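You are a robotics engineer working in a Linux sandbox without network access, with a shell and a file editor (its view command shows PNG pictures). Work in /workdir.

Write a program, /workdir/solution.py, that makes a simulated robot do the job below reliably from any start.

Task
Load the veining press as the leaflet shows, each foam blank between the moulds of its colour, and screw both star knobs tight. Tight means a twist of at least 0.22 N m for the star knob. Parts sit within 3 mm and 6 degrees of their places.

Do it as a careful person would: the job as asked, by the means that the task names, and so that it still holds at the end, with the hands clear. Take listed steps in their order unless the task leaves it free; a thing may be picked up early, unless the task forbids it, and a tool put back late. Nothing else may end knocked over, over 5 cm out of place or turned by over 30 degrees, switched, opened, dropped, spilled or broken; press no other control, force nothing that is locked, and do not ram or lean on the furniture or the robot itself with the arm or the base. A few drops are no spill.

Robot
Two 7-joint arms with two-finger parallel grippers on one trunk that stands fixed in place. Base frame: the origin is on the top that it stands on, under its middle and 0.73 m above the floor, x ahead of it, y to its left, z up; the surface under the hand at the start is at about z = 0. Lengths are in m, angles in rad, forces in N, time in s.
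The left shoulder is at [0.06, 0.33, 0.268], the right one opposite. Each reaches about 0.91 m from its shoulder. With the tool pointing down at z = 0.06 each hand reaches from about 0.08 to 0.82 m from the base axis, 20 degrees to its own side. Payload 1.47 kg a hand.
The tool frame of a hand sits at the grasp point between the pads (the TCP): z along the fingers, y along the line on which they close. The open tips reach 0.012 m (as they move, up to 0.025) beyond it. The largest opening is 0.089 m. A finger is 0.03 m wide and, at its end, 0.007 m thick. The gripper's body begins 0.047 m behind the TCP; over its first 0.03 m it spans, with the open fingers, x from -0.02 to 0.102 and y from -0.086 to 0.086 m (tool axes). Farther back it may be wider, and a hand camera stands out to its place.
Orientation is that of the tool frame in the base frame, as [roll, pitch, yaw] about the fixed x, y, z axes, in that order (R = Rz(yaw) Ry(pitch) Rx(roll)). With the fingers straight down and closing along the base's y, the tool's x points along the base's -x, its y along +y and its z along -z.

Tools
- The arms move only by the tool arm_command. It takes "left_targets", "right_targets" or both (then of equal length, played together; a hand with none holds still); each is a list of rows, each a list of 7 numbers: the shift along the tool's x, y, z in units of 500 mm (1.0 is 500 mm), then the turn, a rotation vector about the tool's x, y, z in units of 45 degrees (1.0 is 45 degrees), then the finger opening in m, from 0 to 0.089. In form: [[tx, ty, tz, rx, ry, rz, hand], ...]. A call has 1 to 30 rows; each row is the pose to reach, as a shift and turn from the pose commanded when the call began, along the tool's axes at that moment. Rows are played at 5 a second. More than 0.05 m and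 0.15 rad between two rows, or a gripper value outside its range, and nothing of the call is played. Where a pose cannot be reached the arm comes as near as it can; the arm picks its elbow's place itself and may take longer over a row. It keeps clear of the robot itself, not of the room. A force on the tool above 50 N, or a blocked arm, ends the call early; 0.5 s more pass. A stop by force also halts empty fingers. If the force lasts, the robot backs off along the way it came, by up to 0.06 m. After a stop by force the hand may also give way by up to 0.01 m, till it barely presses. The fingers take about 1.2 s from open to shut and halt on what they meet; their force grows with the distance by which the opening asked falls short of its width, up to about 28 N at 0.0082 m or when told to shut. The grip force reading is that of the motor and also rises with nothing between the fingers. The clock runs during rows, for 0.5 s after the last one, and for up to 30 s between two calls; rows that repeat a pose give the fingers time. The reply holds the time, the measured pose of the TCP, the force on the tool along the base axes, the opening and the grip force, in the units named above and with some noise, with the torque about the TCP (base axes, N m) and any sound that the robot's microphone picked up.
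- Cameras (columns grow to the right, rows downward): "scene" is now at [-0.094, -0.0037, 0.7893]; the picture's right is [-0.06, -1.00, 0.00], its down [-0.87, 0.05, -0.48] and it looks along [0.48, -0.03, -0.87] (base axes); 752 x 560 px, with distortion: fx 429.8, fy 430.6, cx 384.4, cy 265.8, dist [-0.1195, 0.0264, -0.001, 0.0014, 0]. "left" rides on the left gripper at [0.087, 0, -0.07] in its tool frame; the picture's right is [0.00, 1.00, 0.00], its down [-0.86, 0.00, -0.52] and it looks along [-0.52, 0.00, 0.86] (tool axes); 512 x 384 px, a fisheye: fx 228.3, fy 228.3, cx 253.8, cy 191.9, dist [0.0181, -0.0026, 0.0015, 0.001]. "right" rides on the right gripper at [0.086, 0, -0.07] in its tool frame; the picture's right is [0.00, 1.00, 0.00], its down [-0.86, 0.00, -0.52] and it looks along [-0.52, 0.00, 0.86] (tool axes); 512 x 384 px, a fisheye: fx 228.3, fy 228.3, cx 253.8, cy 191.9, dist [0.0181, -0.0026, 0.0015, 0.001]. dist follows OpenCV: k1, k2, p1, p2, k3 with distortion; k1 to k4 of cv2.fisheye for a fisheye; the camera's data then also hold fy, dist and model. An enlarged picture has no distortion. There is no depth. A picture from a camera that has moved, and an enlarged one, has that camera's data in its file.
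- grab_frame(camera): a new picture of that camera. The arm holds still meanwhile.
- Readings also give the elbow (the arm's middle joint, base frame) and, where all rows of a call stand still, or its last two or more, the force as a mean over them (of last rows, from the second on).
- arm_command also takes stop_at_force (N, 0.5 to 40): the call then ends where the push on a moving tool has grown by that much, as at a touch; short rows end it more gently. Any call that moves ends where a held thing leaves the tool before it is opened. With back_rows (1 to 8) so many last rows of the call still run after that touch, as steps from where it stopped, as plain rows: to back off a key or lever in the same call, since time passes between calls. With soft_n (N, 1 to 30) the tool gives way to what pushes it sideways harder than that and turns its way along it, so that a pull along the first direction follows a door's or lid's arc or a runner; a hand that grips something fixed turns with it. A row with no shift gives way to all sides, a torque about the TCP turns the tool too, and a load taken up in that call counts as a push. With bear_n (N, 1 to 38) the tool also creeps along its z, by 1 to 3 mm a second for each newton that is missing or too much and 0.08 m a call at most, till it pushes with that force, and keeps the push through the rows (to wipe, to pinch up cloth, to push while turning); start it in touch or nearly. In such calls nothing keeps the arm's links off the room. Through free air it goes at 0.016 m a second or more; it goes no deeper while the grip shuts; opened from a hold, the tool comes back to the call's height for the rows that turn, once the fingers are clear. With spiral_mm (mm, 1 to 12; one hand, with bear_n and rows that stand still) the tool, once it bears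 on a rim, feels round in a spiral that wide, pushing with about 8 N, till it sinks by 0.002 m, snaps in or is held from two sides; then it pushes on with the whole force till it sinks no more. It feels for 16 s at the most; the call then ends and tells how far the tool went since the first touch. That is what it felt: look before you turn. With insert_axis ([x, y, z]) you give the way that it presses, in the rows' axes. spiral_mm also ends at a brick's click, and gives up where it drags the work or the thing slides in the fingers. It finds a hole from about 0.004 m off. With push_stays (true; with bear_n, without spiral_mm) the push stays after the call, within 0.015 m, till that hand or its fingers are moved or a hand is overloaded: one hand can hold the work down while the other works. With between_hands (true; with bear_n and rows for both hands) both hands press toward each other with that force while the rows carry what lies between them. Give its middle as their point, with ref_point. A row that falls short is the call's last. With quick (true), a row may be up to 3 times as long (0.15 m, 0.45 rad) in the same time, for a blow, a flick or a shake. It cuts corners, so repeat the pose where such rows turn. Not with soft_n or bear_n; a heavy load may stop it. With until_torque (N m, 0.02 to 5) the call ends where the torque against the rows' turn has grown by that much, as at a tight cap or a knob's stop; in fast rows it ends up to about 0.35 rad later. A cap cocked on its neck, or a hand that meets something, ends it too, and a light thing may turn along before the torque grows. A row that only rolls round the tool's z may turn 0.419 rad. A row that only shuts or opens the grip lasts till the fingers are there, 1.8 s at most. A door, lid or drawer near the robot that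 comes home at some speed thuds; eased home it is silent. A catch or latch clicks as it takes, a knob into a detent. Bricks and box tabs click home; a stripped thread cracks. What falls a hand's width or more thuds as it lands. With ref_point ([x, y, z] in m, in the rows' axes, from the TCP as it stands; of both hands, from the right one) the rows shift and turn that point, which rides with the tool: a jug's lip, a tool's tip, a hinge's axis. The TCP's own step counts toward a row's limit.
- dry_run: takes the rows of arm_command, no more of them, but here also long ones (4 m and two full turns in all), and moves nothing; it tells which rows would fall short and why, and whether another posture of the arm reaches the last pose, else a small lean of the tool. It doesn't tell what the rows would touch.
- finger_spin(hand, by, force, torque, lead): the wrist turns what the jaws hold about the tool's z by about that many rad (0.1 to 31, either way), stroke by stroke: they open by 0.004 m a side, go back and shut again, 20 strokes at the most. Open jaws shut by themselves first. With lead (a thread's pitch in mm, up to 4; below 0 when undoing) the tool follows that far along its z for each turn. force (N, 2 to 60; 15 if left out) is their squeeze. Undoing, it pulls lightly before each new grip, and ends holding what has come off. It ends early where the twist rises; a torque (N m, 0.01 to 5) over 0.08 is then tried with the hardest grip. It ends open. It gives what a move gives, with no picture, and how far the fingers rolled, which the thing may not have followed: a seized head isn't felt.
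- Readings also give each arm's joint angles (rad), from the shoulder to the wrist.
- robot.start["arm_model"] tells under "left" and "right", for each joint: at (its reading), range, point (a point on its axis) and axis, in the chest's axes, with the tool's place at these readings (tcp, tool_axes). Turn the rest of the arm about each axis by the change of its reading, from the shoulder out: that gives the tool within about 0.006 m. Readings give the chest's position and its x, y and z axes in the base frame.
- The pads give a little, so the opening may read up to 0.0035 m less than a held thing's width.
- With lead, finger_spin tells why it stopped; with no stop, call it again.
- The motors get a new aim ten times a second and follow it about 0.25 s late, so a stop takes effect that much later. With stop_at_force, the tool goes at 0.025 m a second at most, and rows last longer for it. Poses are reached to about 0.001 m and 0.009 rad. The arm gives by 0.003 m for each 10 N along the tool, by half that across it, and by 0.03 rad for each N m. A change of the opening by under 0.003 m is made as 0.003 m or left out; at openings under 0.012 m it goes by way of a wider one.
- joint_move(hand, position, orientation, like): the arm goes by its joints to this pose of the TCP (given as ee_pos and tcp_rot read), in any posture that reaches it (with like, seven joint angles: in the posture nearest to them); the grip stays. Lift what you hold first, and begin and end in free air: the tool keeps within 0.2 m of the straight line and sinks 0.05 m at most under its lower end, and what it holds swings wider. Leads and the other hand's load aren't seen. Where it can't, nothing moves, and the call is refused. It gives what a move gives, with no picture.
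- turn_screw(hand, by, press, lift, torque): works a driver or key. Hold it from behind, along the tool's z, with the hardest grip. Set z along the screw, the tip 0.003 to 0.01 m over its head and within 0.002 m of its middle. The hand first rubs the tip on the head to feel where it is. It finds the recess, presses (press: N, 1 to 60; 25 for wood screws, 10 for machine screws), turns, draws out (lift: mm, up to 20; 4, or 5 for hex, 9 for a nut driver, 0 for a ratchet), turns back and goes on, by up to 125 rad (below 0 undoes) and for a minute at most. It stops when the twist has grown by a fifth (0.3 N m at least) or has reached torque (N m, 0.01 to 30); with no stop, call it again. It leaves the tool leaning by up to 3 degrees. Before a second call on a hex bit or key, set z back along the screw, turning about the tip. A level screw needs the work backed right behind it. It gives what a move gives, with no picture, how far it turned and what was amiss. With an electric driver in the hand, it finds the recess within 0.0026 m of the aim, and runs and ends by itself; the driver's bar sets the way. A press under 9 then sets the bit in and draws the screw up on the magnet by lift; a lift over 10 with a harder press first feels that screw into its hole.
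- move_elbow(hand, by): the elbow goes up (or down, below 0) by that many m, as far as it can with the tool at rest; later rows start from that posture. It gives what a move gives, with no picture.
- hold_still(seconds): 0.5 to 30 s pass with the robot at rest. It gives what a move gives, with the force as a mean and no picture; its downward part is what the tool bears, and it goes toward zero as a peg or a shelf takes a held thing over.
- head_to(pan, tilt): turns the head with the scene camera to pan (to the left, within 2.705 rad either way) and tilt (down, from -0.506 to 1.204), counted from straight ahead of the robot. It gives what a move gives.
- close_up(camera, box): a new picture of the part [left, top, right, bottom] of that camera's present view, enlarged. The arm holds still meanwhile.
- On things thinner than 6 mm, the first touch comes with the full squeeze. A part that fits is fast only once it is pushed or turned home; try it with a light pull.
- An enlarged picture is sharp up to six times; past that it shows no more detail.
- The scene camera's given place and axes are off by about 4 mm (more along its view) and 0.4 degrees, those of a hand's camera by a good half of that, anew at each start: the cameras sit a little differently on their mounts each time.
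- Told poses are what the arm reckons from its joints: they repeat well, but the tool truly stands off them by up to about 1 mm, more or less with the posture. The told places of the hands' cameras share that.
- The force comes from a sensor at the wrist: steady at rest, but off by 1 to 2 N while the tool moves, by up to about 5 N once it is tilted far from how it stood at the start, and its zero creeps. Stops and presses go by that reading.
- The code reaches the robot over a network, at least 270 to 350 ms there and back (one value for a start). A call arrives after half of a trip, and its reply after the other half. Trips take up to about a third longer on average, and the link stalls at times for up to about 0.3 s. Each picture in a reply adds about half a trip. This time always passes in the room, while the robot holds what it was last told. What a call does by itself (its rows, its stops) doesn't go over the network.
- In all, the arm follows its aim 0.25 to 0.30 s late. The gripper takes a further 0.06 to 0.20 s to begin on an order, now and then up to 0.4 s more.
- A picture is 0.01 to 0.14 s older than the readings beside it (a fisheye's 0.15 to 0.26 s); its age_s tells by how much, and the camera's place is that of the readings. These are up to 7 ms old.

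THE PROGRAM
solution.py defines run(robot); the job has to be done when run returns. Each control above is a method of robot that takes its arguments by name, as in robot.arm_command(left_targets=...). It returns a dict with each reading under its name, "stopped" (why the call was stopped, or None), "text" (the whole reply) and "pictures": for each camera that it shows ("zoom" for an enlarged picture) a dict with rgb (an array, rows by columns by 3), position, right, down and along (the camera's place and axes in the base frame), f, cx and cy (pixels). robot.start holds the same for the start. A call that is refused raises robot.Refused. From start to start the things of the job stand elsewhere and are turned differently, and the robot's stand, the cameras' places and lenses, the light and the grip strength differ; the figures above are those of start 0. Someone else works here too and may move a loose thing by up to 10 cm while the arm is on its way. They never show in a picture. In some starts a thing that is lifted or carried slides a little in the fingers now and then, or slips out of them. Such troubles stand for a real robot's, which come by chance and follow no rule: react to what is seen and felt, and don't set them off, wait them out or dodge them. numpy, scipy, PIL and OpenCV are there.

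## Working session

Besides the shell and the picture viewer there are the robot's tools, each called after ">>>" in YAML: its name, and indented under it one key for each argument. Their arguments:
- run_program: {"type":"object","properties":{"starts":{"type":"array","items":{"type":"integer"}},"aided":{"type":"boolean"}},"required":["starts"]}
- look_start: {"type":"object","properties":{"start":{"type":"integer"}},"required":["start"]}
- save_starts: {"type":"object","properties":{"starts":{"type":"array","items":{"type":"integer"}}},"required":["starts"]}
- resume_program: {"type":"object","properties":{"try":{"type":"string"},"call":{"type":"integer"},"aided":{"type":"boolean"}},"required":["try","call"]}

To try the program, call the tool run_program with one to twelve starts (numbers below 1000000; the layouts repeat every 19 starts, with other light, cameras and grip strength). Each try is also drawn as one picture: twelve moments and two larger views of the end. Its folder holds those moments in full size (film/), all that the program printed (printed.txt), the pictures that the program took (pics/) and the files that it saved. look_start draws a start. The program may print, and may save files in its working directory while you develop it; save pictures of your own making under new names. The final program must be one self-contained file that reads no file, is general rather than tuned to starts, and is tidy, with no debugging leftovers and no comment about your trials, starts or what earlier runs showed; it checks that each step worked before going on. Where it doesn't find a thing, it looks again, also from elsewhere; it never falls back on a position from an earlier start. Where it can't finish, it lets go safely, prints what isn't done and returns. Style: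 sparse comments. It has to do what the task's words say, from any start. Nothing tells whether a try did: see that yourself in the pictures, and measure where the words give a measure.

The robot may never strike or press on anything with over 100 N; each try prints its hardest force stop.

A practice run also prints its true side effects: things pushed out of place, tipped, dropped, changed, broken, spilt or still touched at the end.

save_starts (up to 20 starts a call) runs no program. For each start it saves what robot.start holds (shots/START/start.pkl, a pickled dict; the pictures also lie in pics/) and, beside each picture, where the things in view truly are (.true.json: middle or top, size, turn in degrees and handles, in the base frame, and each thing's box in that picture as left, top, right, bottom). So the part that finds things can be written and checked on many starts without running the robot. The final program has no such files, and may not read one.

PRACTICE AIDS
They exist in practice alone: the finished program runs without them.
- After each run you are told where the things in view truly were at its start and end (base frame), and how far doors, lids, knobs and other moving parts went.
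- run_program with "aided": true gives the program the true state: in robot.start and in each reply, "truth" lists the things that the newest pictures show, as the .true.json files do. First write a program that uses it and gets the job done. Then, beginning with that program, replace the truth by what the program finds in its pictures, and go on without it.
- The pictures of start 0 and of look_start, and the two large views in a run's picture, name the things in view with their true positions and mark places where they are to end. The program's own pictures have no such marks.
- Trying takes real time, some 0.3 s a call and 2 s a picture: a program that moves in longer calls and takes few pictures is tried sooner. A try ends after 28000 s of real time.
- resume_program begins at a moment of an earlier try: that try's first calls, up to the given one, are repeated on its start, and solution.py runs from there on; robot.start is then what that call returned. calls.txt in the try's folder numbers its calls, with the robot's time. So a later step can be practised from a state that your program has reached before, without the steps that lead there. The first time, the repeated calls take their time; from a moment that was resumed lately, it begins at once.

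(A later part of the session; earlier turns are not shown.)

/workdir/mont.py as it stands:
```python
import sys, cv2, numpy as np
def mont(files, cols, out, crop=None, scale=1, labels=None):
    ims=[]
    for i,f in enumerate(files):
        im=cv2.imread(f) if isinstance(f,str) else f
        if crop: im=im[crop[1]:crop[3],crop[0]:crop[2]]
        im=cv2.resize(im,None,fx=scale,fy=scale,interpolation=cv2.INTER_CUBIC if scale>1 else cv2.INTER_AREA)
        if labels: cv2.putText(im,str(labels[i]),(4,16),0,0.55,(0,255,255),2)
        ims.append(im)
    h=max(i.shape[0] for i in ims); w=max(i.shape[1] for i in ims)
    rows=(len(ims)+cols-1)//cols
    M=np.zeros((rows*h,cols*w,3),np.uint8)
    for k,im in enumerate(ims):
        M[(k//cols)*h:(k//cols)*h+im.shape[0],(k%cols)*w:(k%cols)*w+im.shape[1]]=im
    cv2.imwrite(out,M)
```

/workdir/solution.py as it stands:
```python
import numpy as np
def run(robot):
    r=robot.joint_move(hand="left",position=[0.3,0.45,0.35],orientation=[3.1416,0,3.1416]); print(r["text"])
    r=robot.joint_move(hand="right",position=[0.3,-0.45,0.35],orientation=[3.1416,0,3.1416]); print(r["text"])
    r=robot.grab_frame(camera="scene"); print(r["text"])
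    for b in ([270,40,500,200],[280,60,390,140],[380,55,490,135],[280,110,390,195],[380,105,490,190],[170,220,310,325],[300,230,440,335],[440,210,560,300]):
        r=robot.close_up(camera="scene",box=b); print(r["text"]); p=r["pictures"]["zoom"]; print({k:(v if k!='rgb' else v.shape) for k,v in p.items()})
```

View /workdir/m1.png

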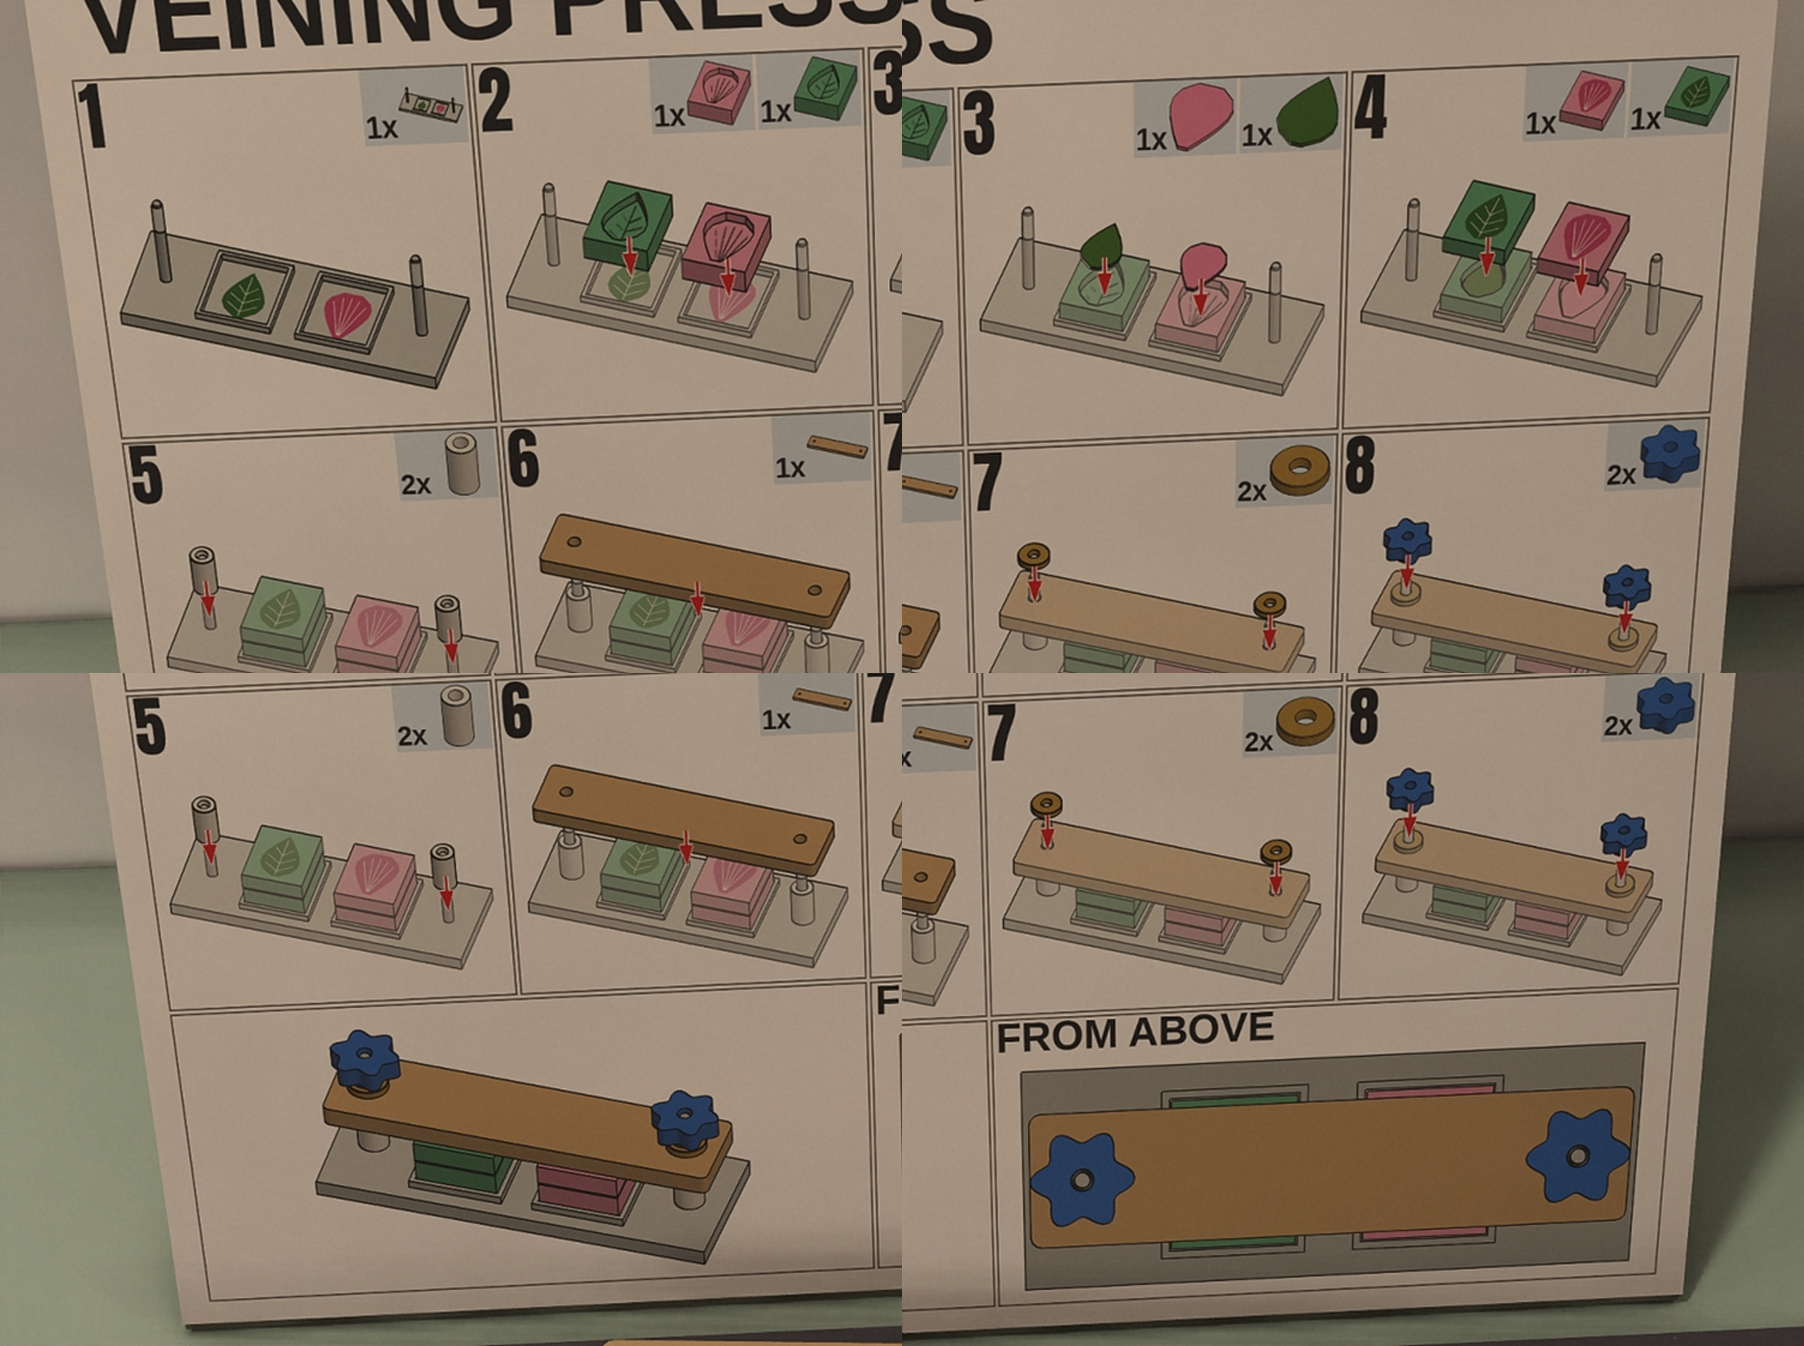

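View /workdir/m2.png

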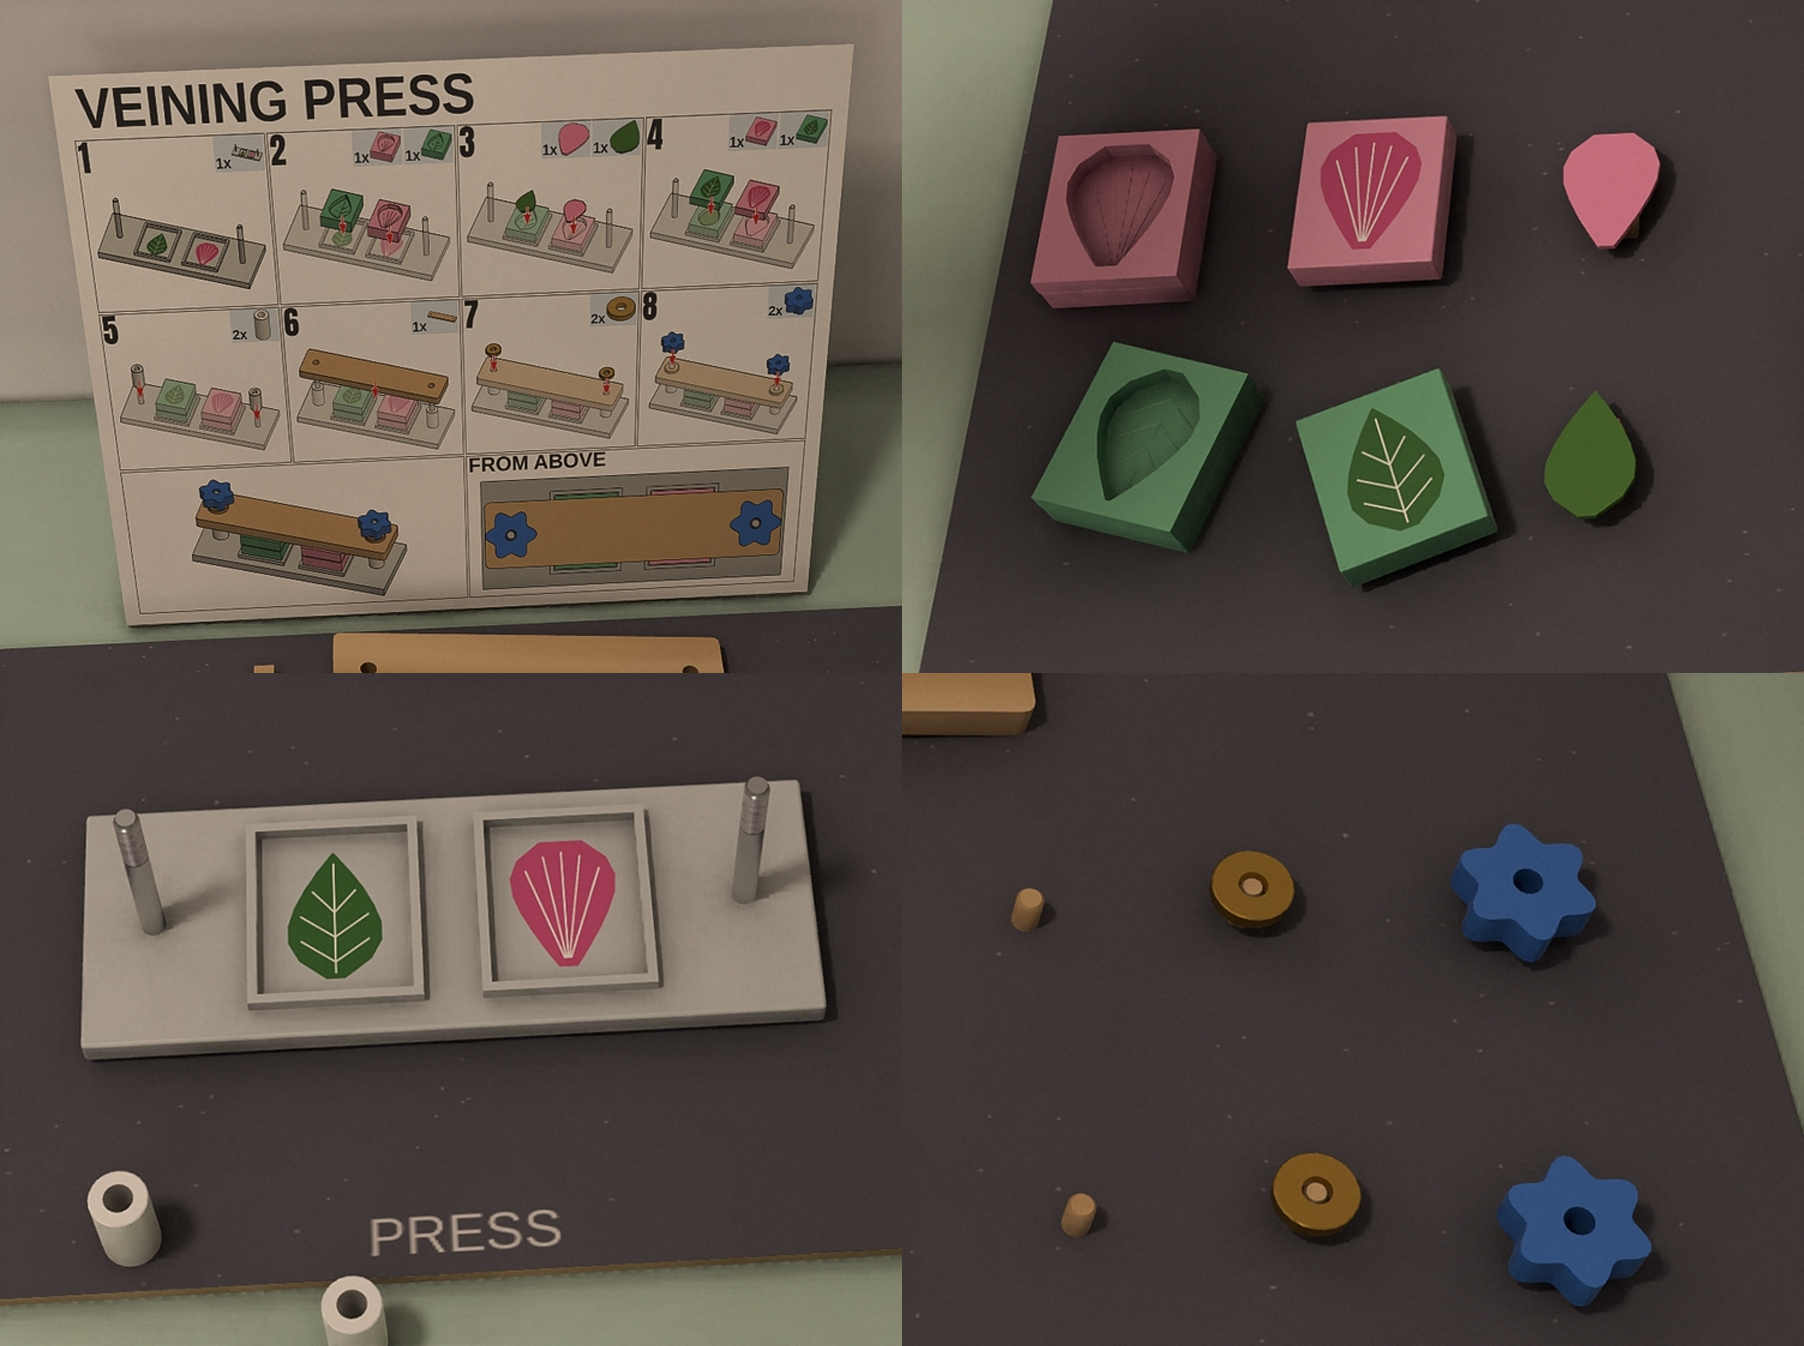

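```bash
cd /workdir; cat > dev.py <<'E'
import json, pickle, numpy as np, cv2
from mont import mont
def loadpic(path):
    path=path[:-4] if path.endswith('.png') else path
    p=json.load(open(path+'.json'))
    for k in ('position','right','down','along'): p[k]=np.array(p[k],float)
    p['rgb']=cv2.imread(path+'.png')[:,:,::-1].copy()
    return p
def proj(p,X):
    X=np.asarray(X,float); d=X-p['position']
    x,y,z=d@p['right'],d@p['down'],d@p['along']
    m=p.get('model')
    if m=='fisheye':
        r=np.hypot(x,y)+1e-12; t=np.arctan2(r,z); k=p['dist']
        s=t*(1+k[0]*t**2+k[1]*t**4+k[2]*t**6+k[3]*t**8)/r
        a,b=x*s,y*s
    else:
        a,b=x/z,y/z
        if m=='radial':
            k=p['dist']; r2=a*a+b*b; g=1+k[0]*r2+k[1]*r2*r2+k[4]*r2**3
            a,b=a*g+2*k[2]*a*b+k[3]*(r2+2*a*a), b*g+k[2]*(r2+2*b*b)+2*k[3]*a*b
    return np.stack([p['f']*a+p['cx'],p.get('fy',p['f'])*b+p['cy']],-1)
def ortho(p,x0,x1,y0,y1,z,res):
    xs=np.arange(x1,x0,-res); ys=np.arange(y1,y0,-res)
    X=np.stack(np.broadcast_arrays(xs[:,None],ys[None,:],z),-1)
    uv=proj(p,X).astype(np.float32)
    return cv2.remap(p['rgb'],uv[...,0],uv[...,1],cv2.INTER_CUBIC)
E
python3 - <<'E'
from dev import *
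ims=[]
for s in range(19):
    p=loadpic(f'shots/{s}/pics/000_scene')
    o=ortho(p,-0.1,0.9,-0.8,0.7,0,0.004)[:,:,::-1].copy()
    for y in (-0.5,-0.6,-0.7): cv2.line(o,(int((0.7-y)/0.004),0),(int((0.7-y)/0.004),300),(0,0,255),1)
    for x in (0.7,0.8): cv2.line(o,(0,int((0.9-x)/0.004)),(400,int((0.9-x)/0.004)),(0,0,255),1)
    ims.append(o)
mont(ims,5,'m1.png',labels=list(range(19)))
E
```

```text
(no output)
```

View /workdir/m1.png

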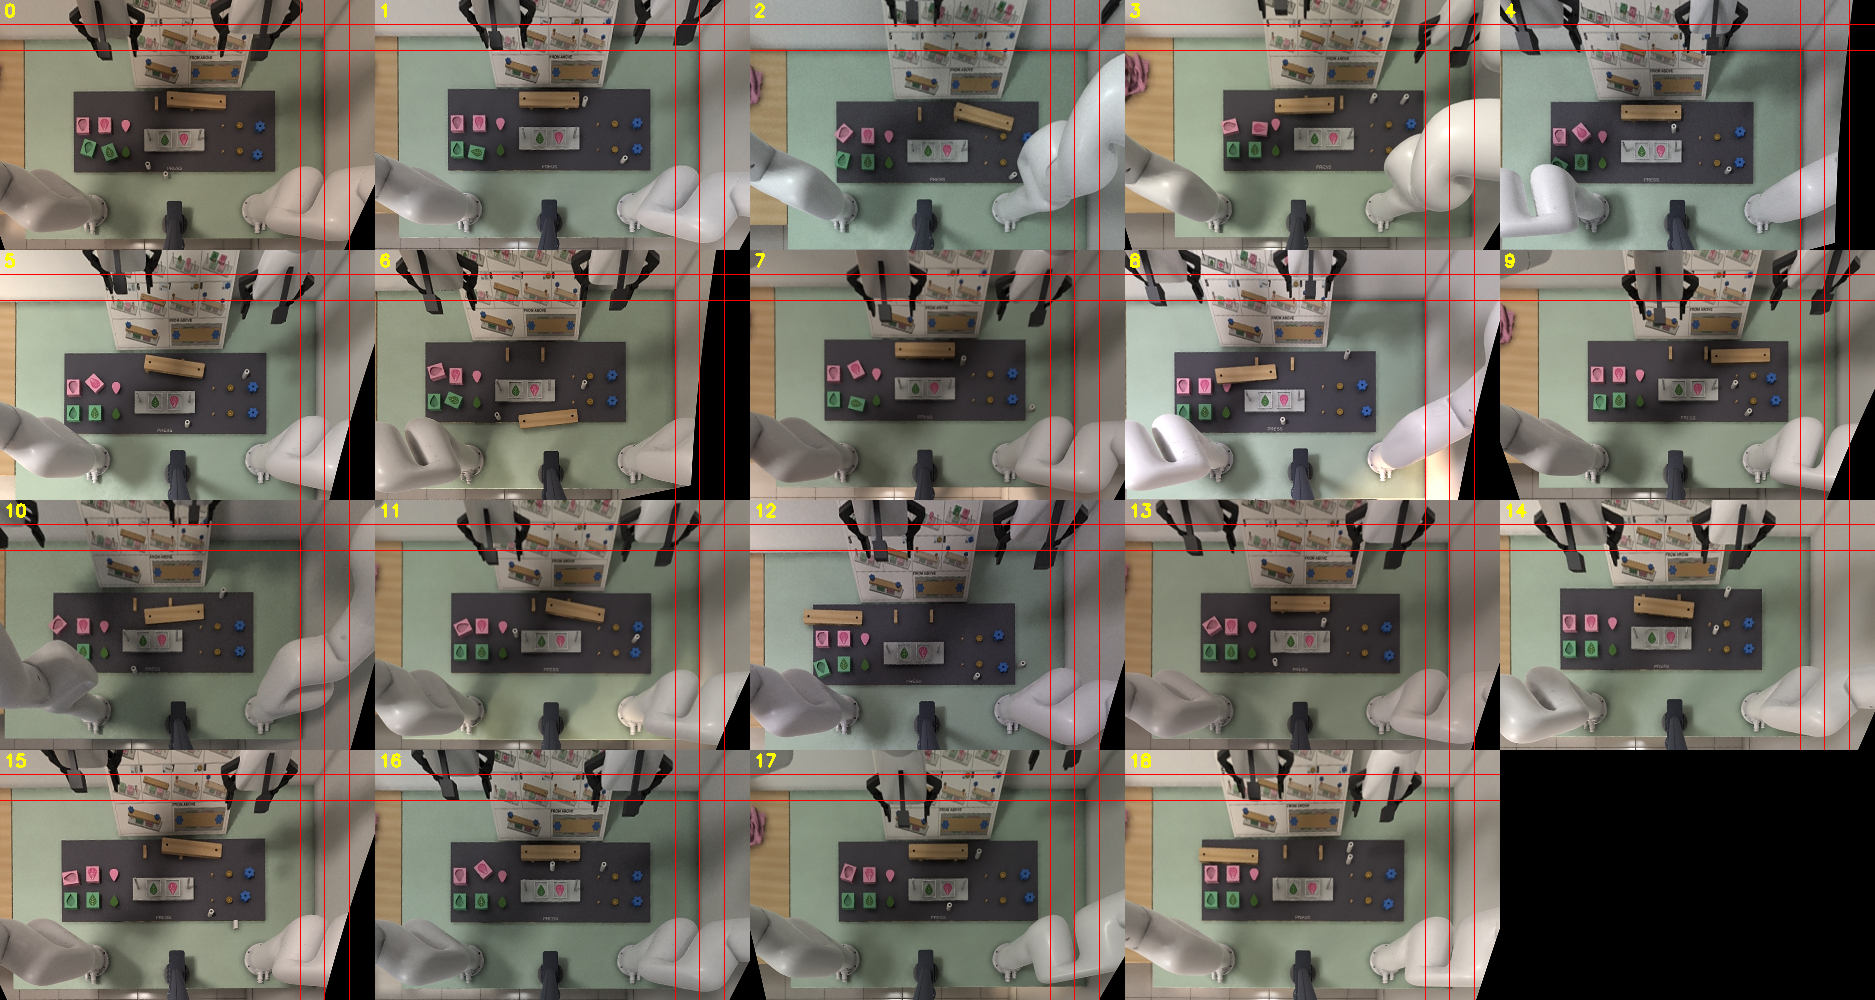

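```bash
cd /workdir
cat > xcore.py <<'E'
import json, math, time
import numpy as np
import cv2
from scipy.spatial.transform import Rotation as Rot

def rz(a): return Rot.from_rotvec([0,0,a]).as_matrix()
def ry(a): return Rot.from_rotvec([0,a,0]).as_matrix()
def rx(a): return Rot.from_rotvec([a,0,0]).as_matrix()
DOWN=np.diag([-1.,1,-1])
def down(yaw=0.): return rz(yaw)@DOWN
def proj(p,X):
    X=np.asarray(X,float); d=X-p['position']
    x,y,z=d@p['right'],d@p['down'],d@p['along']
    m=p.get('model')
    if m=='fisheye':
        r=np.hypot(x,y)+1e-12; t=np.arctan2(r,z); k=p['dist']
        s=t*(1+k[0]*t**2+k[1]*t**4+k[2]*t**6+k[3]*t**8)/r
        a,b=x*s,y*s
    else:
        a,b=x/z,y/z
        if m=='radial':
            k=p['dist']; r2=a*a+b*b; g=1+k[0]*r2+k[1]*r2*r2+k[4]*r2**3
            a,b=a*g+2*k[2]*a*b+k[3]*(r2+2*a*a), b*g+k[2]*(r2+2*b*b)+2*k[3]*a*b
    return np.stack([p['f']*a+p['cx'],p.get('fy',p['f'])*b+p['cy']],-1)
class X:
    def __init__(s,robot):
        s.r=robot; s.last=robot.start; s.log=[]; s.n=0; s.cam={}; s.mount={}
        for c,p in robot.start['pictures'].items():
            s.cam[c]=dict(p)
        s.open={h:0.089 for h in ('left','right')}
        for h in ('left','right'):
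            if h in s.cam:
                P,R=s.pose(h); p=s.cam[h]
                s.mount[h]=(R.T@(p['position']-P),R.T@np.array([p['right'],p['down'],p['along']]).T)
    def call(s,name,**k):
        s.n+=1
        try: r=getattr(s.r,name)(**k)
        except s.r.Refused as e:
            print(s.n,name,'REFUSED',e); return None
        if 'left_ee_pos' in r and name!='dry_run': s.last=r
        s.log.append(dict(n=s.n,name=name,args={a:b for a,b in k.items() if 'targets' not in a},**{a:b for a,b in r.items() if a!='pictures'},pics=list(r.get('pictures',{}))))
        json.dump(s.log,open('log.json','w'),default=lambda o:np.asarray(o).tolist())
        return r
    def pose(s,h):
        return np.array(s.last[h+'_ee_pos']),Rot.from_euler('xyz',s.last[h+'_tcp_rot']).as_matrix()
    def show(s,h,tag=''):
        L=s.last
        print(s.n,tag,h,'t',L['time_s'],L[h+'_ee_pos'],L[h+'_tcp_rot'],'q',L[h+'_joint angles'],'el',L[h+'_elbow'],'F',L[h+'_wrist_force'],'M',L[h+'_moment'],'w',L[h+'_gripper_width'],L[h+'_finger_force'],L['stopped'] or '')
    def rows(s,h,p,R,step=0.04,turn=0.13,hold=0):
        P0,R0=s.pose(h); d=R0.T@(np.array(p)-P0); w=Rot.from_matrix(R0.T@R).as_rotvec()
        n=max(1,math.ceil(np.linalg.norm(d)/step),math.ceil(np.linalg.norm(w)/turn))
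        rows=[[*(d*k/n/0.5),*(w*k/n/(np.pi/4)),s.open[h]] for k in range(1,n+1)]
        return [[float(v) for v in r] for r in rows+[rows[-1]]*hold]
    def go(s,h,p,R=None,w=None,step=0.04,turn=0.13,hold=0,tag='',**k):
        if R is None: R=s.pose(h)[1]
        if w is not None: s.open[h]=w
        while True:
            rows=s.rows(h,p,R,step,turn,hold)
            r=s.call('arm_command',**{h+'_targets':rows[:30]},**k)
            s.show(h,tag)
            if r is None or len(rows)<=30 or r['stopped']: return r
    def grip(s,h,w,tag=''):
        s.open[h]=w
        r=s.call('arm_command',**{h+'_targets':[[0,0,0,0,0,0,w]]}); s.show(h,'grip '+tag); return r
    def view(s,c):
        p=dict(s.cam[c])
        if c!='scene':
            P,R=s.pose(c); t,M=s.mount[c]; A=R@M
            p.update(position=P+R@t,right=A[:,0],down=A[:,1],along=A[:,2])
        return p
    def zoom(s,c,at,rad):
        p=s.view(c); uv=proj(p,at); H,W=p['rgb'].shape[:2]
        hh=p['f']*rad/np.linalg.norm(np.array(at)-p['position']); hw=hh*W/H
        box=[max(0,uv[0]-hw),max(0,uv[1]-hh),min(W,uv[0]+hw),min(H,uv[1]+hh)]
        r=s.call('close_up',camera=c,box=[int(round(v)) for v in box])
        if r: print(s.n,'zoom',c,np.round(at,3),r['text'][:12])
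        return r
E
cat > exp.py <<'E'
def run(robot):
    x=X(robot); B=np.array([0.334,0,0.016]); pi=np.pi
    h='left'
    r=x.go(h,[0.334,0.03,0.17],down(0)); print(r['text'], list(r['pictures']))
    for yaw in (0,pi/2,pi*0.95,pi/2,0,-pi/2):
        x.go(h,[0.334,0.0,0.15],down(yaw),hold=1)
        x.call('grab_frame',camera=h)
        x.zoom(h,B,0.095)
        x.zoom(h,B+[0,0.035,0],0.045)
        x.zoom(h,B+[0,-0.035,0],0.045)
    x.go(h,[0.334,0.0,0.15],down(0))
    for at in ([0.389,0.19,0.018],[0.289,0.19,0.018],[0.289,0.355,0.02],[0.389,0.355,0.02],[0.389,0.27,0.02],[0.275,0.281,0.02]):
        x.go(h,[at[0],at[1],0.11],down(0),hold=1)
        x.zoom(h,at,0.04)
        x.go(h,[at[0]+0.07,at[1],0.11],down(0),hold=1)
        x.zoom(h,at,0.04)
    x.go(h,[0.33,0.15,0.3],down(0))
    for R in (down(0),down(pi/2),down(0)@ry(0.0)):
        x.go(h,[0.33,0.15,0.3],R,hold=1)
        x.zoom('scene',[0.33,0.15,0.36],0.13)
    h='right'
    for b in (0.02,0.1,-0.02):
        r=x.call('move_elbow',hand=h,by=b); x.show(h,'elbow')
    x.go(h,[0.389,-0.255,0.2],down(0))
    for at in ([0.389,-0.255,0.018],[0.389,-0.34,0.02]):
        x.go(h,[at[0],at[1],0.11],down(0),hold=1)
        x.zoom(h,at,0.025)
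        x.go(h,[at[0]+0.07,at[1],0.11],down(0),hold=1)
        x.zoom(h,at,0.025)
    x.go(h,[0.45,-0.138,0.12],down(0),hold=1)
    x.zoom(h,[0.472,-0.138,0.022],0.025)
    x.zoom(h,[0.479,-0.095,0.028],0.035)
    x.call('grab_frame',camera=h)
E
cat xcore.py exp.py > solution.py
```

```text
(no output)
```

>>> run_program:
  starts: [1]
  aided: true

```text
start 1: the program ran to its end; ended at 98 s after 79 calls; force stops 0; side effects: none; picture: runs/003_start1/film.png
truly, at the start (base frame, m): lower leaf mould middle [0.289, 0.355, 0.015], turned -90.0 degrees; leaf blank middle [0.289, 0.19, 0.017], turned -90.0 degrees; upper leaf mould middle [0.275, 0.281, 0.016], turned -13.0 degrees; stop sleeve middle [0.248, -0.288, 0.022], turned -133.0 degrees; thick washer middle [0.289, -0.255, 0.017], turned -90.0 degrees; lower petal mould middle [0.389, 0.355, 0.015], turned -90.0 degrees; petal blank middle [0.389, 0.19, 0.017], turned -90.0 degrees; upper petal mould middle [0.389, 0.27, 0.016], turned -90.0 degrees; stop sleeve middle [0.472, -0.138, 0.022], turned 176.0 degrees; thick washer middle [0.389, -0.255, 0.017], turned -90.0 degrees; press bar middle [0.479, 0.0, 0.022], turned -90.0 degrees; star knob middle [0.289, -0.34, 0.016], turned -90.0 degrees; star knob middle [0.389, -0.34, 0.016], turned -90.0 degrees; press leaflet middle [0.639, 0.0, 0.133], turned -90.0 degrees; press project board middle [0.374, 0.0, 0.009], turned -90.0 degrees; press base middle [0.334, 0.0, 0.046], turned -90.0 degrees
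truly, at the end (base frame, m): lower leaf mould middle [0.289, 0.355, 0.015], turned -90.0 degrees; leaf blank middle [0.289, 0.19, 0.017], turned -90.0 degrees; upper leaf mould middle [0.275, 0.281, 0.016], turned -13.0 degrees; stop sleeve middle [0.248, -0.288, 0.022], turned -133.0 degrees; thick washer middle [0.289, -0.255, 0.017], turned -90.0 degrees; lower petal mould middle [0.389, 0.355, 0.015], turned -90.0 degrees; petal blank middle [0.389, 0.19, 0.017], turned -90.0 degrees; upper petal mould middle [0.389, 0.27, 0.016], turned -90.0 degrees; stop sleeve middle [0.472, -0.138, 0.022], turned 176.0 degrees; thick washer middle [0.389, -0.255, 0.017], turned -90.0 degrees; press bar middle [0.479, 0.0, 0.022], turned -90.0 degrees; star knob middle [0.289, -0.34, 0.016], turned -90.0 degrees; star knob middle [0.389, -0.34, 0.016], turned -90.0 degrees; press project board middle [0.374, 0.0, 0.009], turned -90.0 degrees; press base middle [0.334, 0.0, 0.046], turned -90.0 degrees; press leaflet middle [0.639, 0.0, 0.133], turned -90.0 degrees
-0.363, 1.429, -0.614] el [0.0631, 0.4821, 0.5239] F [0.2, 0.1, -0.4] M [0.0, 0.02, 0.0] w 0.0888 0.1 
61 zoom scene [0.33 0.15 0.36] 3.18 times; 
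62  left t 78.6 [0.33, 0.1506, 0.3001] [-3.138, -0.003, 3.142] q [1.784, -0.908, -0.801, 2.278, -0.599, 1.585, -1.936] el [0.141, 0.5259, 0.477] F [0.0, 0.0, -0.3] M [0.01, -0.01, 0.0] w 0.0888 0.0 
63 zoom scene [0.33 0.15 0.36] 3.18 times; 
64 elbow right t 80.4 [0.3888, -0.2516, 0.3441] [-3.141, 0.0, -3.14] q [0.843, -0.543, -0.449, 2.152, -0.227, 1.489, -2.672] el [0.003, -0.428, 0.5431] F [0.2, 0.0, 0.4] M [0.0, 0.02, 0.0] w 0.0888 0.0 
65 elbow right t 81.8 [0.3889, -0.2515, 0.3441] [-3.141, 0.0, -3.14] q [0.641, -0.503, -0.305, 2.155, -0.147, 1.47, -2.756] el [-0.0089, -0.401, 0.549] F [-0.3, 0.1, 0.1] M [-0.01, -0.04, 0.0] w 0.0888 0.0 
66 elbow right t 83.4 [0.3888, -0.2518, 0.3445] [-3.141, 0.0, -3.141] q [1.063, -0.611, -0.593, 2.143, -0.326, 1.525, -2.567] el [0.021, -0.4601, 0.5332] F [0.0, -0.2, 0.3] M [0.03, 0.0, 0.0] w 0.0888 0.0 
67  right t 85.1 [0.389, -0.2547, 0.2] [-3.141, -0.001, -3.14] q [1.051, -0.579, -0.745, 2.513, -0.426, 1.115, -2.553] el [0.027, -0.4589, 0.5341] F [-0.1, 0.0, 0.3] M [0.0, -0.02, -0.01] w 0.0888 0.0 
68  right t 86.8 [0.3896, -0.2553, 0.1096] [-3.141, 0.0, -3.14] q [1.098, -0.38, -0.902, 2.658, -0.431, 0.775, -2.594] el [0.061, -0.4192, 0.5521] F [0.1, -0.1, 0.3] M [0.01, 0.02, 0.0] w 0.0888 0.0 
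69 zoom right [ 0.389 -0.255  0.018] 5.96 times; 
70  right t 88.8 [0.4588, -0.2546, 0.1102] [-3.141, 0.0, -3.14] q [1.302, -0.058, -1.115, 2.443, -0.08, 0.726, -2.896] el [0.1068, -0.3371, 0.5619] F [0.0, -0.1, 0.1] M [0.01, 0.01, 0.0] w 0.0888 0.0 
71 zoom right [ 0.389 -0.255  0.018] 4.73 times; 
72  right t 91.0 [0.3887, -0.3403, 0.11] [3.142, 0.0, 3.14] q [0.939, -0.489, -1.004, 2.677, -0.569, 0.829, -2.737] el [0.029, -0.4468, 0.5399] F [0.0, 0.1, 0.2] M [-0.01, 0.0, 0.0] w 0.0888 0.1 
73 zoom right [ 0.389 -0.34   0.02 ] 5.96 times; 
74  right t 93.0 [0.459, -0.3395, 0.1099] [-3.14, 0.0, 3.14] q [1.365, -0.232, -1.388, 2.456, -0.337, 0.757, -2.908] el [0.0992, -0.3969, 0.555] F [-0.1, 0.1, -0.1] M [-0.02, -0.01, 0.0] w 0.0888 0.0 
75 zoom right [ 0.389 -0.34   0.02 ] 4.68 times; 
76  right t 95.8 [0.4502, -0.1376, 0.1206] [3.136, 0.0, 3.14] q [1.703, 0.127, -1.257, 2.327, 0.178, 0.78, -2.817] el [0.102, -0.27, 0.5569] F [0.1, 0.1, 0.1] M [-0.02, 0.02, 0.0] w 0.0888 0.0 
77 zoom right [ 0.472 -0.138  0.022] 6.64 times; 
78 zoom right [ 0.479 -0.095  0.028] 4.49 times;
```

```bash
ls /workdir/runs
```

```text
002_start0
003_start1
```

```bash
cd /workdir; grep -v zoom runs/003_start1/printed.txt | cut -c1-170 | sed -n '1,3p;20,70p'; ls runs/003_start1 runs/003_start1/pics | grep -v json | tr '\n' ' '; python3 - <<'E'
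import json
L=json.load(open('/workdir/runs/003_start1/log.json'))
print([k for k in L[1]]); print([(l['n'],l['name'],l['pics']) for l in L[:8]])
print(L[2].get('truth'))
E
```

```text
1  left t 1.8 [0.3337, 0.0302, 0.1696] [3.14, 0.002, -3.141] q [0.689, -0.14, 0.138, 2.368, 0.023, 0.911, -2.328] el [0.0641, 0.3169, 0.5651] F [-0.2, -0.3, -0.3] M [0.06
time_s: 1.8
left_ee_pos: [0.3337, 0.0302, 0.1696]
chest position: [-0.0002, -0.0001, 0.2678]
chest axes: [[1.0, 0.0, 0.0], [0.0, 1.0, 0.0], [0.0, 0.0, 1.0]]
head pan, tilt: [-0.075, 1.045] []
2  left t 3.0 [0.3341, -0.0003, 0.15] [3.142, 0.0, 3.14] q [0.709, -0.03, 0.169, 2.314, 0.007, 0.859, -2.269] el [0.0871, 0.2948, 0.5618] F [-0.2, 0.0, 0.2] M [0.01, -0.0
7  left t 8.8 [0.3338, -0.0002, 0.1505] [3.142, 0.002, -1.573] q [0.667, -0.031, 0.209, 2.314, 0.009, 0.86, -0.702] el [0.086, 0.295, 0.563] F [-0.1, 0.2, 0.1] M [-0.03, 
12  left t 14.0 [0.3338, 0.0001, 0.1496] [3.14, 0.002, -0.153] q [0.63, -0.033, 0.246, 2.316, 0.014, 0.857, 0.712] el [0.086, 0.295, 0.563] F [0.1, -0.7, 0.1] M [0.12, 0.
17  left t 19.2 [0.3348, 0.0003, 0.1497] [3.14, 0.0, -1.573] q [0.639, -0.031, 0.236, 2.314, 0.012, 0.857, -0.705] el [0.0858, 0.295, 0.562] F [-0.4, -0.3, 0.1] M [0.05, 
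22  left t 24.9 [0.3341, -0.0001, 0.1507] [3.142, 0.0, -3.138] q [0.653, -0.033, 0.225, 2.314, 0.009, 0.859, -2.267] el [0.0858, 0.296, 0.563] F [0.1, -0.1, -0.2] M [0.03
27  left t 32.5 [0.3338, -0.0002, 0.1494] [3.14, -0.002, 1.568] q [2.567, -1.063, -1.393, 2.224, -1.065, 1.398, -3.065] el [0.2989, 0.4231, 0.419] F [0.1, -0.3, 0.6] M [0
32  left t 37.9 [0.3338, 0.0006, 0.1501] [-3.14, 0.001, 3.14] q [2.499, -0.78, -1.447, 2.255, -0.859, 1.178, -1.627] el [0.2531, 0.409, 0.481] F [-0.1, -0.2, -0.5] M [0.0
33  left t 40.2 [0.3882, 0.1892, 0.1097] [-3.136, 0.002, 3.14] q [1.84, -0.991, -1.358, 2.522, -1.056, 1.216, -1.953] el [0.1731, 0.547, 0.4379] F [-0.1, 0.1, 0.0] M [0.0
35  left t 42.2 [0.4595, 0.1902, 0.1098] [3.136, -0.002, -3.141] q [2.021, -0.969, -1.511, 2.288, -1.063, 1.236, -2.047] el [0.2109, 0.5231, 0.4359] F [0.2, 0.2, -0.2] M 
37  left t 44.9 [0.289, 0.1912, 0.11] [-3.138, 0.0, -3.14] q [1.625, -1.087, -1.119, 2.812, -0.995, 1.246, -1.827] el [0.1199, 0.5759, 0.4252] F [-0.2, -0.3, -0.2] M [0.0
39  left t 46.9 [0.3596, 0.1896, 0.1102] [3.135, -0.002, -3.14] q [1.778, -0.993, -1.29, 2.604, -1.035, 1.22, -1.915] el [0.1591, 0.5521, 0.4401] F [-0.8, 0.1, 0.0] M [-0
41  left t 49.5 [0.2886, 0.3544, 0.1091] [-3.138, 0.002, -3.141] q [0.951, -1.398, -1.105, 2.909, -1.079, 1.503, -2.4] el [-0.067, 0.5891, 0.341] F [0.2, 0.2, -0.4] M [-0
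43  left t 51.5 [0.3592, 0.3545, 0.1094] [-3.14, -0.002, 3.141] q [1.225, -1.25, -1.248, 2.688, -1.141, 1.419, -2.353] el [0.0139, 0.6031, 0.3761] F [-0.2, -0.1, -0.1] M 
45  left t 53.4 [0.3888, 0.3557, 0.1107] [-3.14, -0.002, 3.141] q [1.325, -1.203, -1.299, 2.592, -1.148, 1.395, -2.354] el [0.044, 0.6031, 0.386] F [0.2, -0.6, -0.3] M [0
47  left t 55.4 [0.4595, 0.3546, 0.1103] [3.136, 0.005, -3.142] q [1.564, -1.155, -1.422, 2.361, -1.18, 1.379, -2.365] el [0.1099, 0.595, 0.3932] F [-0.3, 0.1, -0.3] M [0
49  left t 57.6 [0.3885, 0.2699, 0.1104] [-3.14, -0.002, 3.142] q [1.578, -1.14, -1.307, 2.583, -1.119, 1.339, -2.119] el [0.1119, 0.5901, 0.4032] F [0.0, -0.3, -0.1] M [
51  left t 59.8 [0.4587, 0.2705, 0.1102] [-3.14, -0.004, 3.142] q [1.775, -1.096, -1.443, 2.349, -1.136, 1.328, -2.183] el [0.163, 0.572, 0.4079] F [-0.2, -0.1, -0.2] M [
53  left t 62.5 [0.2754, 0.2811, 0.1083] [-3.138, 0.002, -3.141] q [1.194, -1.342, -1.056, 2.948, -1.025, 1.436, -2.119] el [-0.001, 0.6071, 0.3601] F [0.1, -0.4, -0.3] M
55  left t 64.5 [0.3452, 0.2807, 0.1103] [3.135, 0.0, -3.141] q [1.414, -1.187, -1.21, 2.726, -1.094, 1.363, -2.122] el [0.0671, 0.5989, 0.3949] F [-0.2, 0.2, -0.4] M [-0
57  left t 68.0 [0.3295, 0.1509, 0.3004] [-3.14, 0.005, -3.14] q [1.787, -0.916, -0.798, 2.281, -0.607, 1.59, -1.925] el [0.1421, 0.5271, 0.4759] F [-0.1, -0.3, -0.1] M [
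58  left t 70.1 [0.3299, 0.1499, 0.3004] [-3.14, -0.003, -3.141] q [1.794, -0.909, -0.805, 2.274, -0.6, 1.592, -1.929] el [0.143, 0.5251, 0.477] F [-0.5, -0.1, 0.2] M [0.
60  left t 74.3 [0.3298, 0.1497, 0.2999] [3.14, 0.0, -1.573] q [1.395, -0.674, -0.599, 2.307, -0.363, 1.429, -0.614] el [0.0631, 0.4821, 0.5239] F [0.2, 0.1, -0.4] M [0.0
62  left t 78.6 [0.33, 0.1506, 0.3001] [-3.138, -0.003, 3.142] q [1.784, -0.908, -0.801, 2.278, -0.599, 1.585, -1.936] el [0.141, 0.5259, 0.477] F [0.0, 0.0, -0.3] M [0.0
64 elbow right t 80.4 [0.3888, -0.2516, 0.3441] [-3.141, 0.0, -3.14] q [0.843, -0.543, -0.449, 2.152, -0.227, 1.489, -2.672] el [0.003, -0.428, 0.5431] F [0.2, 0.0, 0.4] 
65 elbow right t 81.8 [0.3889, -0.2515, 0.3441] [-3.141, 0.0, -3.14] q [0.641, -0.503, -0.305, 2.155, -0.147, 1.47, -2.756] el [-0.0089, -0.401, 0.549] F [-0.3, 0.1, 0.1]
66 elbow right t 83.4 [0.3888, -0.2518, 0.3445] [-3.141, 0.0, -3.141] q [1.063, -0.611, -0.593, 2.143, -0.326, 1.525, -2.567] el [0.021, -0.4601, 0.5332] F [0.0, -0.2, 0.
67  right t 85.1 [0.389, -0.2547, 0.2] [-3.141, -0.001, -3.14] q [1.051, -0.579, -0.745, 2.513, -0.426, 1.115, -2.553] el [0.027, -0.4589, 0.5341] F [-0.1, 0.0, 0.3] M [0
68  right t 86.8 [0.3896, -0.2553, 0.1096] [-3.141, 0.0, -3.14] q [1.098, -0.38, -0.902, 2.658, -0.431, 0.775, -2.594] el [0.061, -0.4192, 0.5521] F [0.1, -0.1, 0.3] M [0
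70  right t 88.8 [0.4588, -0.2546, 0.1102] [-3.141, 0.0, -3.14] q [1.302, -0.058, -1.115, 2.443, -0.08, 0.726, -2.896] el [0.1068, -0.3371, 0.5619] F [0.0, -0.1, 0.1] M [
72  right t 91.0 [0.3887, -0.3403, 0.11] [3.142, 0.0, 3.14] q [0.939, -0.489, -1.004, 2.677, -0.569, 0.829, -2.737] el [0.029, -0.4468, 0.5399] F [0.0, 0.1, 0.2] M [-0.01
74  right t 93.0 [0.459, -0.3395, 0.1099] [-3.14, 0.0, 3.14] q [1.365, -0.232, -1.388, 2.456, -0.337, 0.757, -2.908] el [0.0992, -0.3969, 0.555] F [-0.1, 0.1, -0.1] M [-0
76  right t 95.8 [0.4502, -0.1376, 0.1206] [3.136, 0.0, 3.14] q [1.703, 0.127, -1.257, 2.327, 0.178, 0.78, -2.817] el [0.102, -0.27, 0.5569] F [0.1, 0.1, 0.1] M [-0.02, 0
runs/003_start1: calls.txt film film.png pics printed.txt solution.py  runs/003_start1/pics: 000_left.png 000_right.png 000_scene.png 003_left.png 004_zoom.png 005_zoom.png 006_zoom.png 009_left.png 010_zoom.png 011_zoom.png 012_zoom.png 015_left.png 016_zoom.png 017_zoom.png 018_zoom.png 021_left.png 022_zoom.png 023_zoom.png 024_zoom.png 027_left.png 028_zoom.png 029_zoom.png 030_zoom.png 033_left.png 034_zoom.png 035_zoom.png 036_zoom.png 040_zoom.png 042_zoom.png 045_zoom.png 047_zoom.png 049_zoom.png 052_zoom.png 054_zoom.png 056_zoom.png 059_zoom.png 061_zoom.png 063_zoom.png 066_zoom.png 070_zoom.png 073_zoom.png 075_zoom.png 083_zoom.png 085_zoom.png 087_zoom.png 090_zoom.png 092_zoom.png 093_zoom.png 094_right.png ['n', 'name', 'args', 'stopped', 'text', 'time_s', 'left_ee_pos', 'left_tcp_rot', 'left_wrist_force', 'left_moment', 'left_gripper_width', 'left_finger_force', 'left_joint angles', 'left_elbow', 'right_ee_pos', 'right_tcp_rot', 'right_wrist_force', 'right_moment', 'right_gripper_width', 'right_finger_force', 'right_joint angles', 'right_elbow', "left joints allow a turn about the tool's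 z of", 'chest position', 'chest axes', 'head pan, tilt', 'truth', 'pics']
[(1, 'arm_command', []), (2, 'arm_command', []), (3, 'grab_frame', ['left']), (4, 'close_up', ['zoom']), (5, 'close_up', ['zoom']), (6, 'close_up', ['zoom']), (7, 'arm_command', []), (8, 'grab_frame', ['left'])]
[{'name': 'lower leaf mould', 'centre': [0.289, 0.355, 0.015], 'size': [0.048, 0.058, 0.018], 'yaw': -90.0, 'tilt': 0, 'foot_top_z': [0.006, 0.024]}, {'name': 'leaf blank', 'centre': [0.289, 0.19, 0.017], 'size': [0.029, 0.045, 0.002], 'yaw': -90.0, 'tilt': 0, 'foot_top_z': [0.016, 0.018]}, {'name': 'upper leaf mould', 'centre': [0.275, 0.281, 0.016], 'size': [0.048, 0.058, 0.019], 'yaw': -13.0, 'tilt': 0, 'foot_top_z': [0.006, 0.025]}, {'name': 'stop sleeve', 'centre': [0.248, -0.288, 0.022], 'size': [0.018, 0.018, 0.032], 'yaw': -133.0, 'tilt': 0, 'foot_top_z': [0.006, 0.038]}, {'name': 'thick washer', 'centre': [0.289, -0.255, 0.017], 'size': [0.024, 0.024, 0.005], 'yaw': -90.0, 'tilt': 0, 'foot_top_z': [0.014, 0.019]}, {'name': 'lower petal mould', 'centre': [0.389, 0.355, 0.015], 'size': [0.048, 0.058, 0.018], 'yaw': -90.0, 'tilt': 0, 'foot_top_z': [0.006, 0.024]}, {'name': 'petal blank', 'centre': [0.389, 0.19, 0.017], 'size': [0.033, 0.045, 0.002], 'yaw': -90.0, 'tilt': 0, 'foot_top_z': [0.016, 0.018]}, {'name': 'upper petal mould', 'centre': [0.389, 0.27, 0.016], 'size': [0.048, 0.058, 0.019], 'yaw': -90.0, 'tilt': 0, 'foot_top_z': [0.006, 0.025]}, {'name': 'stop sleeve', 'centre': [0.472, -0.138, 0.022], 'size': [0.018, 0.018, 0.032], 'yaw': 176.0, 'tilt': 0, 'foot_top_z': [0.006, 0.038]}, {'name': 'thick washer', 'centre': [0.389, -0.255, 0.017], 'size': [0.024, 0.024, 0.005], 'yaw': -90.0, 'tilt': 0, 'foot_top_z': [0.014, 0.019]}, {'name': 'press bar', 'centre': [0.479, 0.0, 0.022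], 'size': [0.23, 0.052, 0.012], 'yaw': -90.0, 'tilt': 0, 'foot_top_z': [0.016, 0.028]}, {'name': 'star knob', 'centre': [0.289, -0.34, 0.016], 'size': [0.034, 0.039, 0.02], 'yaw': -90.0, 'tilt': 0, 'foot_top_z': [0.006, 0.026]}, {'name': 'star knob', 'centre': [0.389, -0.34, 0.016], 'size': [0.034, 0.039, 0.02], 'yaw': -90.0, 'tilt': 0, 'foot_top_z': [0.006, 0.026]}, {'name': 'press base', 'centre': [0.334, 0.0, 0.046], 'size': [0.235, 0.085, 0.079], 'yaw': -90.0, 'tilt': 0, 'foot_top_z': [0.006, 0.085]}, {'name': 'press project board', 'centre': [0.374, 0.0, 0.009], 'size': [0.8, 0.32, 0.018], 'yaw': -90.0, 'tilt': 0, 'foot_top_z': [0.0, 0.018]}, {'name': 'press leaflet', 'centre': [0.639, 0.0, 0.133], 'size': [0.42, 0.193, 0.265], 'yaw': -90.0, 'tilt': 0, 'foot_top_z': [0.0, 0.265]}]
```

```bash
cd /workdir; python3 -c "
from mont import *
d='runs/003_start1/pics/'
mont([d+f+'.png' for f in ('003_left','004_zoom','005_zoom','006_zoom','009_left','010_zoom','011_zoom','012_zoom','040_zoom','042_zoom','045_zoom','047_zoom','049_zoom','052_zoom','054_zoom','056_zoom')],4,'m1.png',scale=0.9)
mont([d+f+'.png' for f in ('059_zoom','061_zoom','063_zoom','066_zoom','083_zoom','085_zoom','087_zoom','090_zoom','092_zoom','093_zoom','094_right')],4,'m2.png',scale=0.9)
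mont([d+f+'.png' for f in ('070_zoom','073_zoom')],2,'m3.png',scale=1)
"; cat runs/003_start1/pics/005_zoom.json
```

```text
{"position": [0.2494, 0.0012, 0.2211], "right": [0.0005, 1.0, -0.001], "down": [0.8557, 0.0, 0.5176], "along": [0.5176, -0.0011, -0.8557], "f": 876.5, "cx": 103.1, "cy": 403.2, "age_s": 0.217}
```

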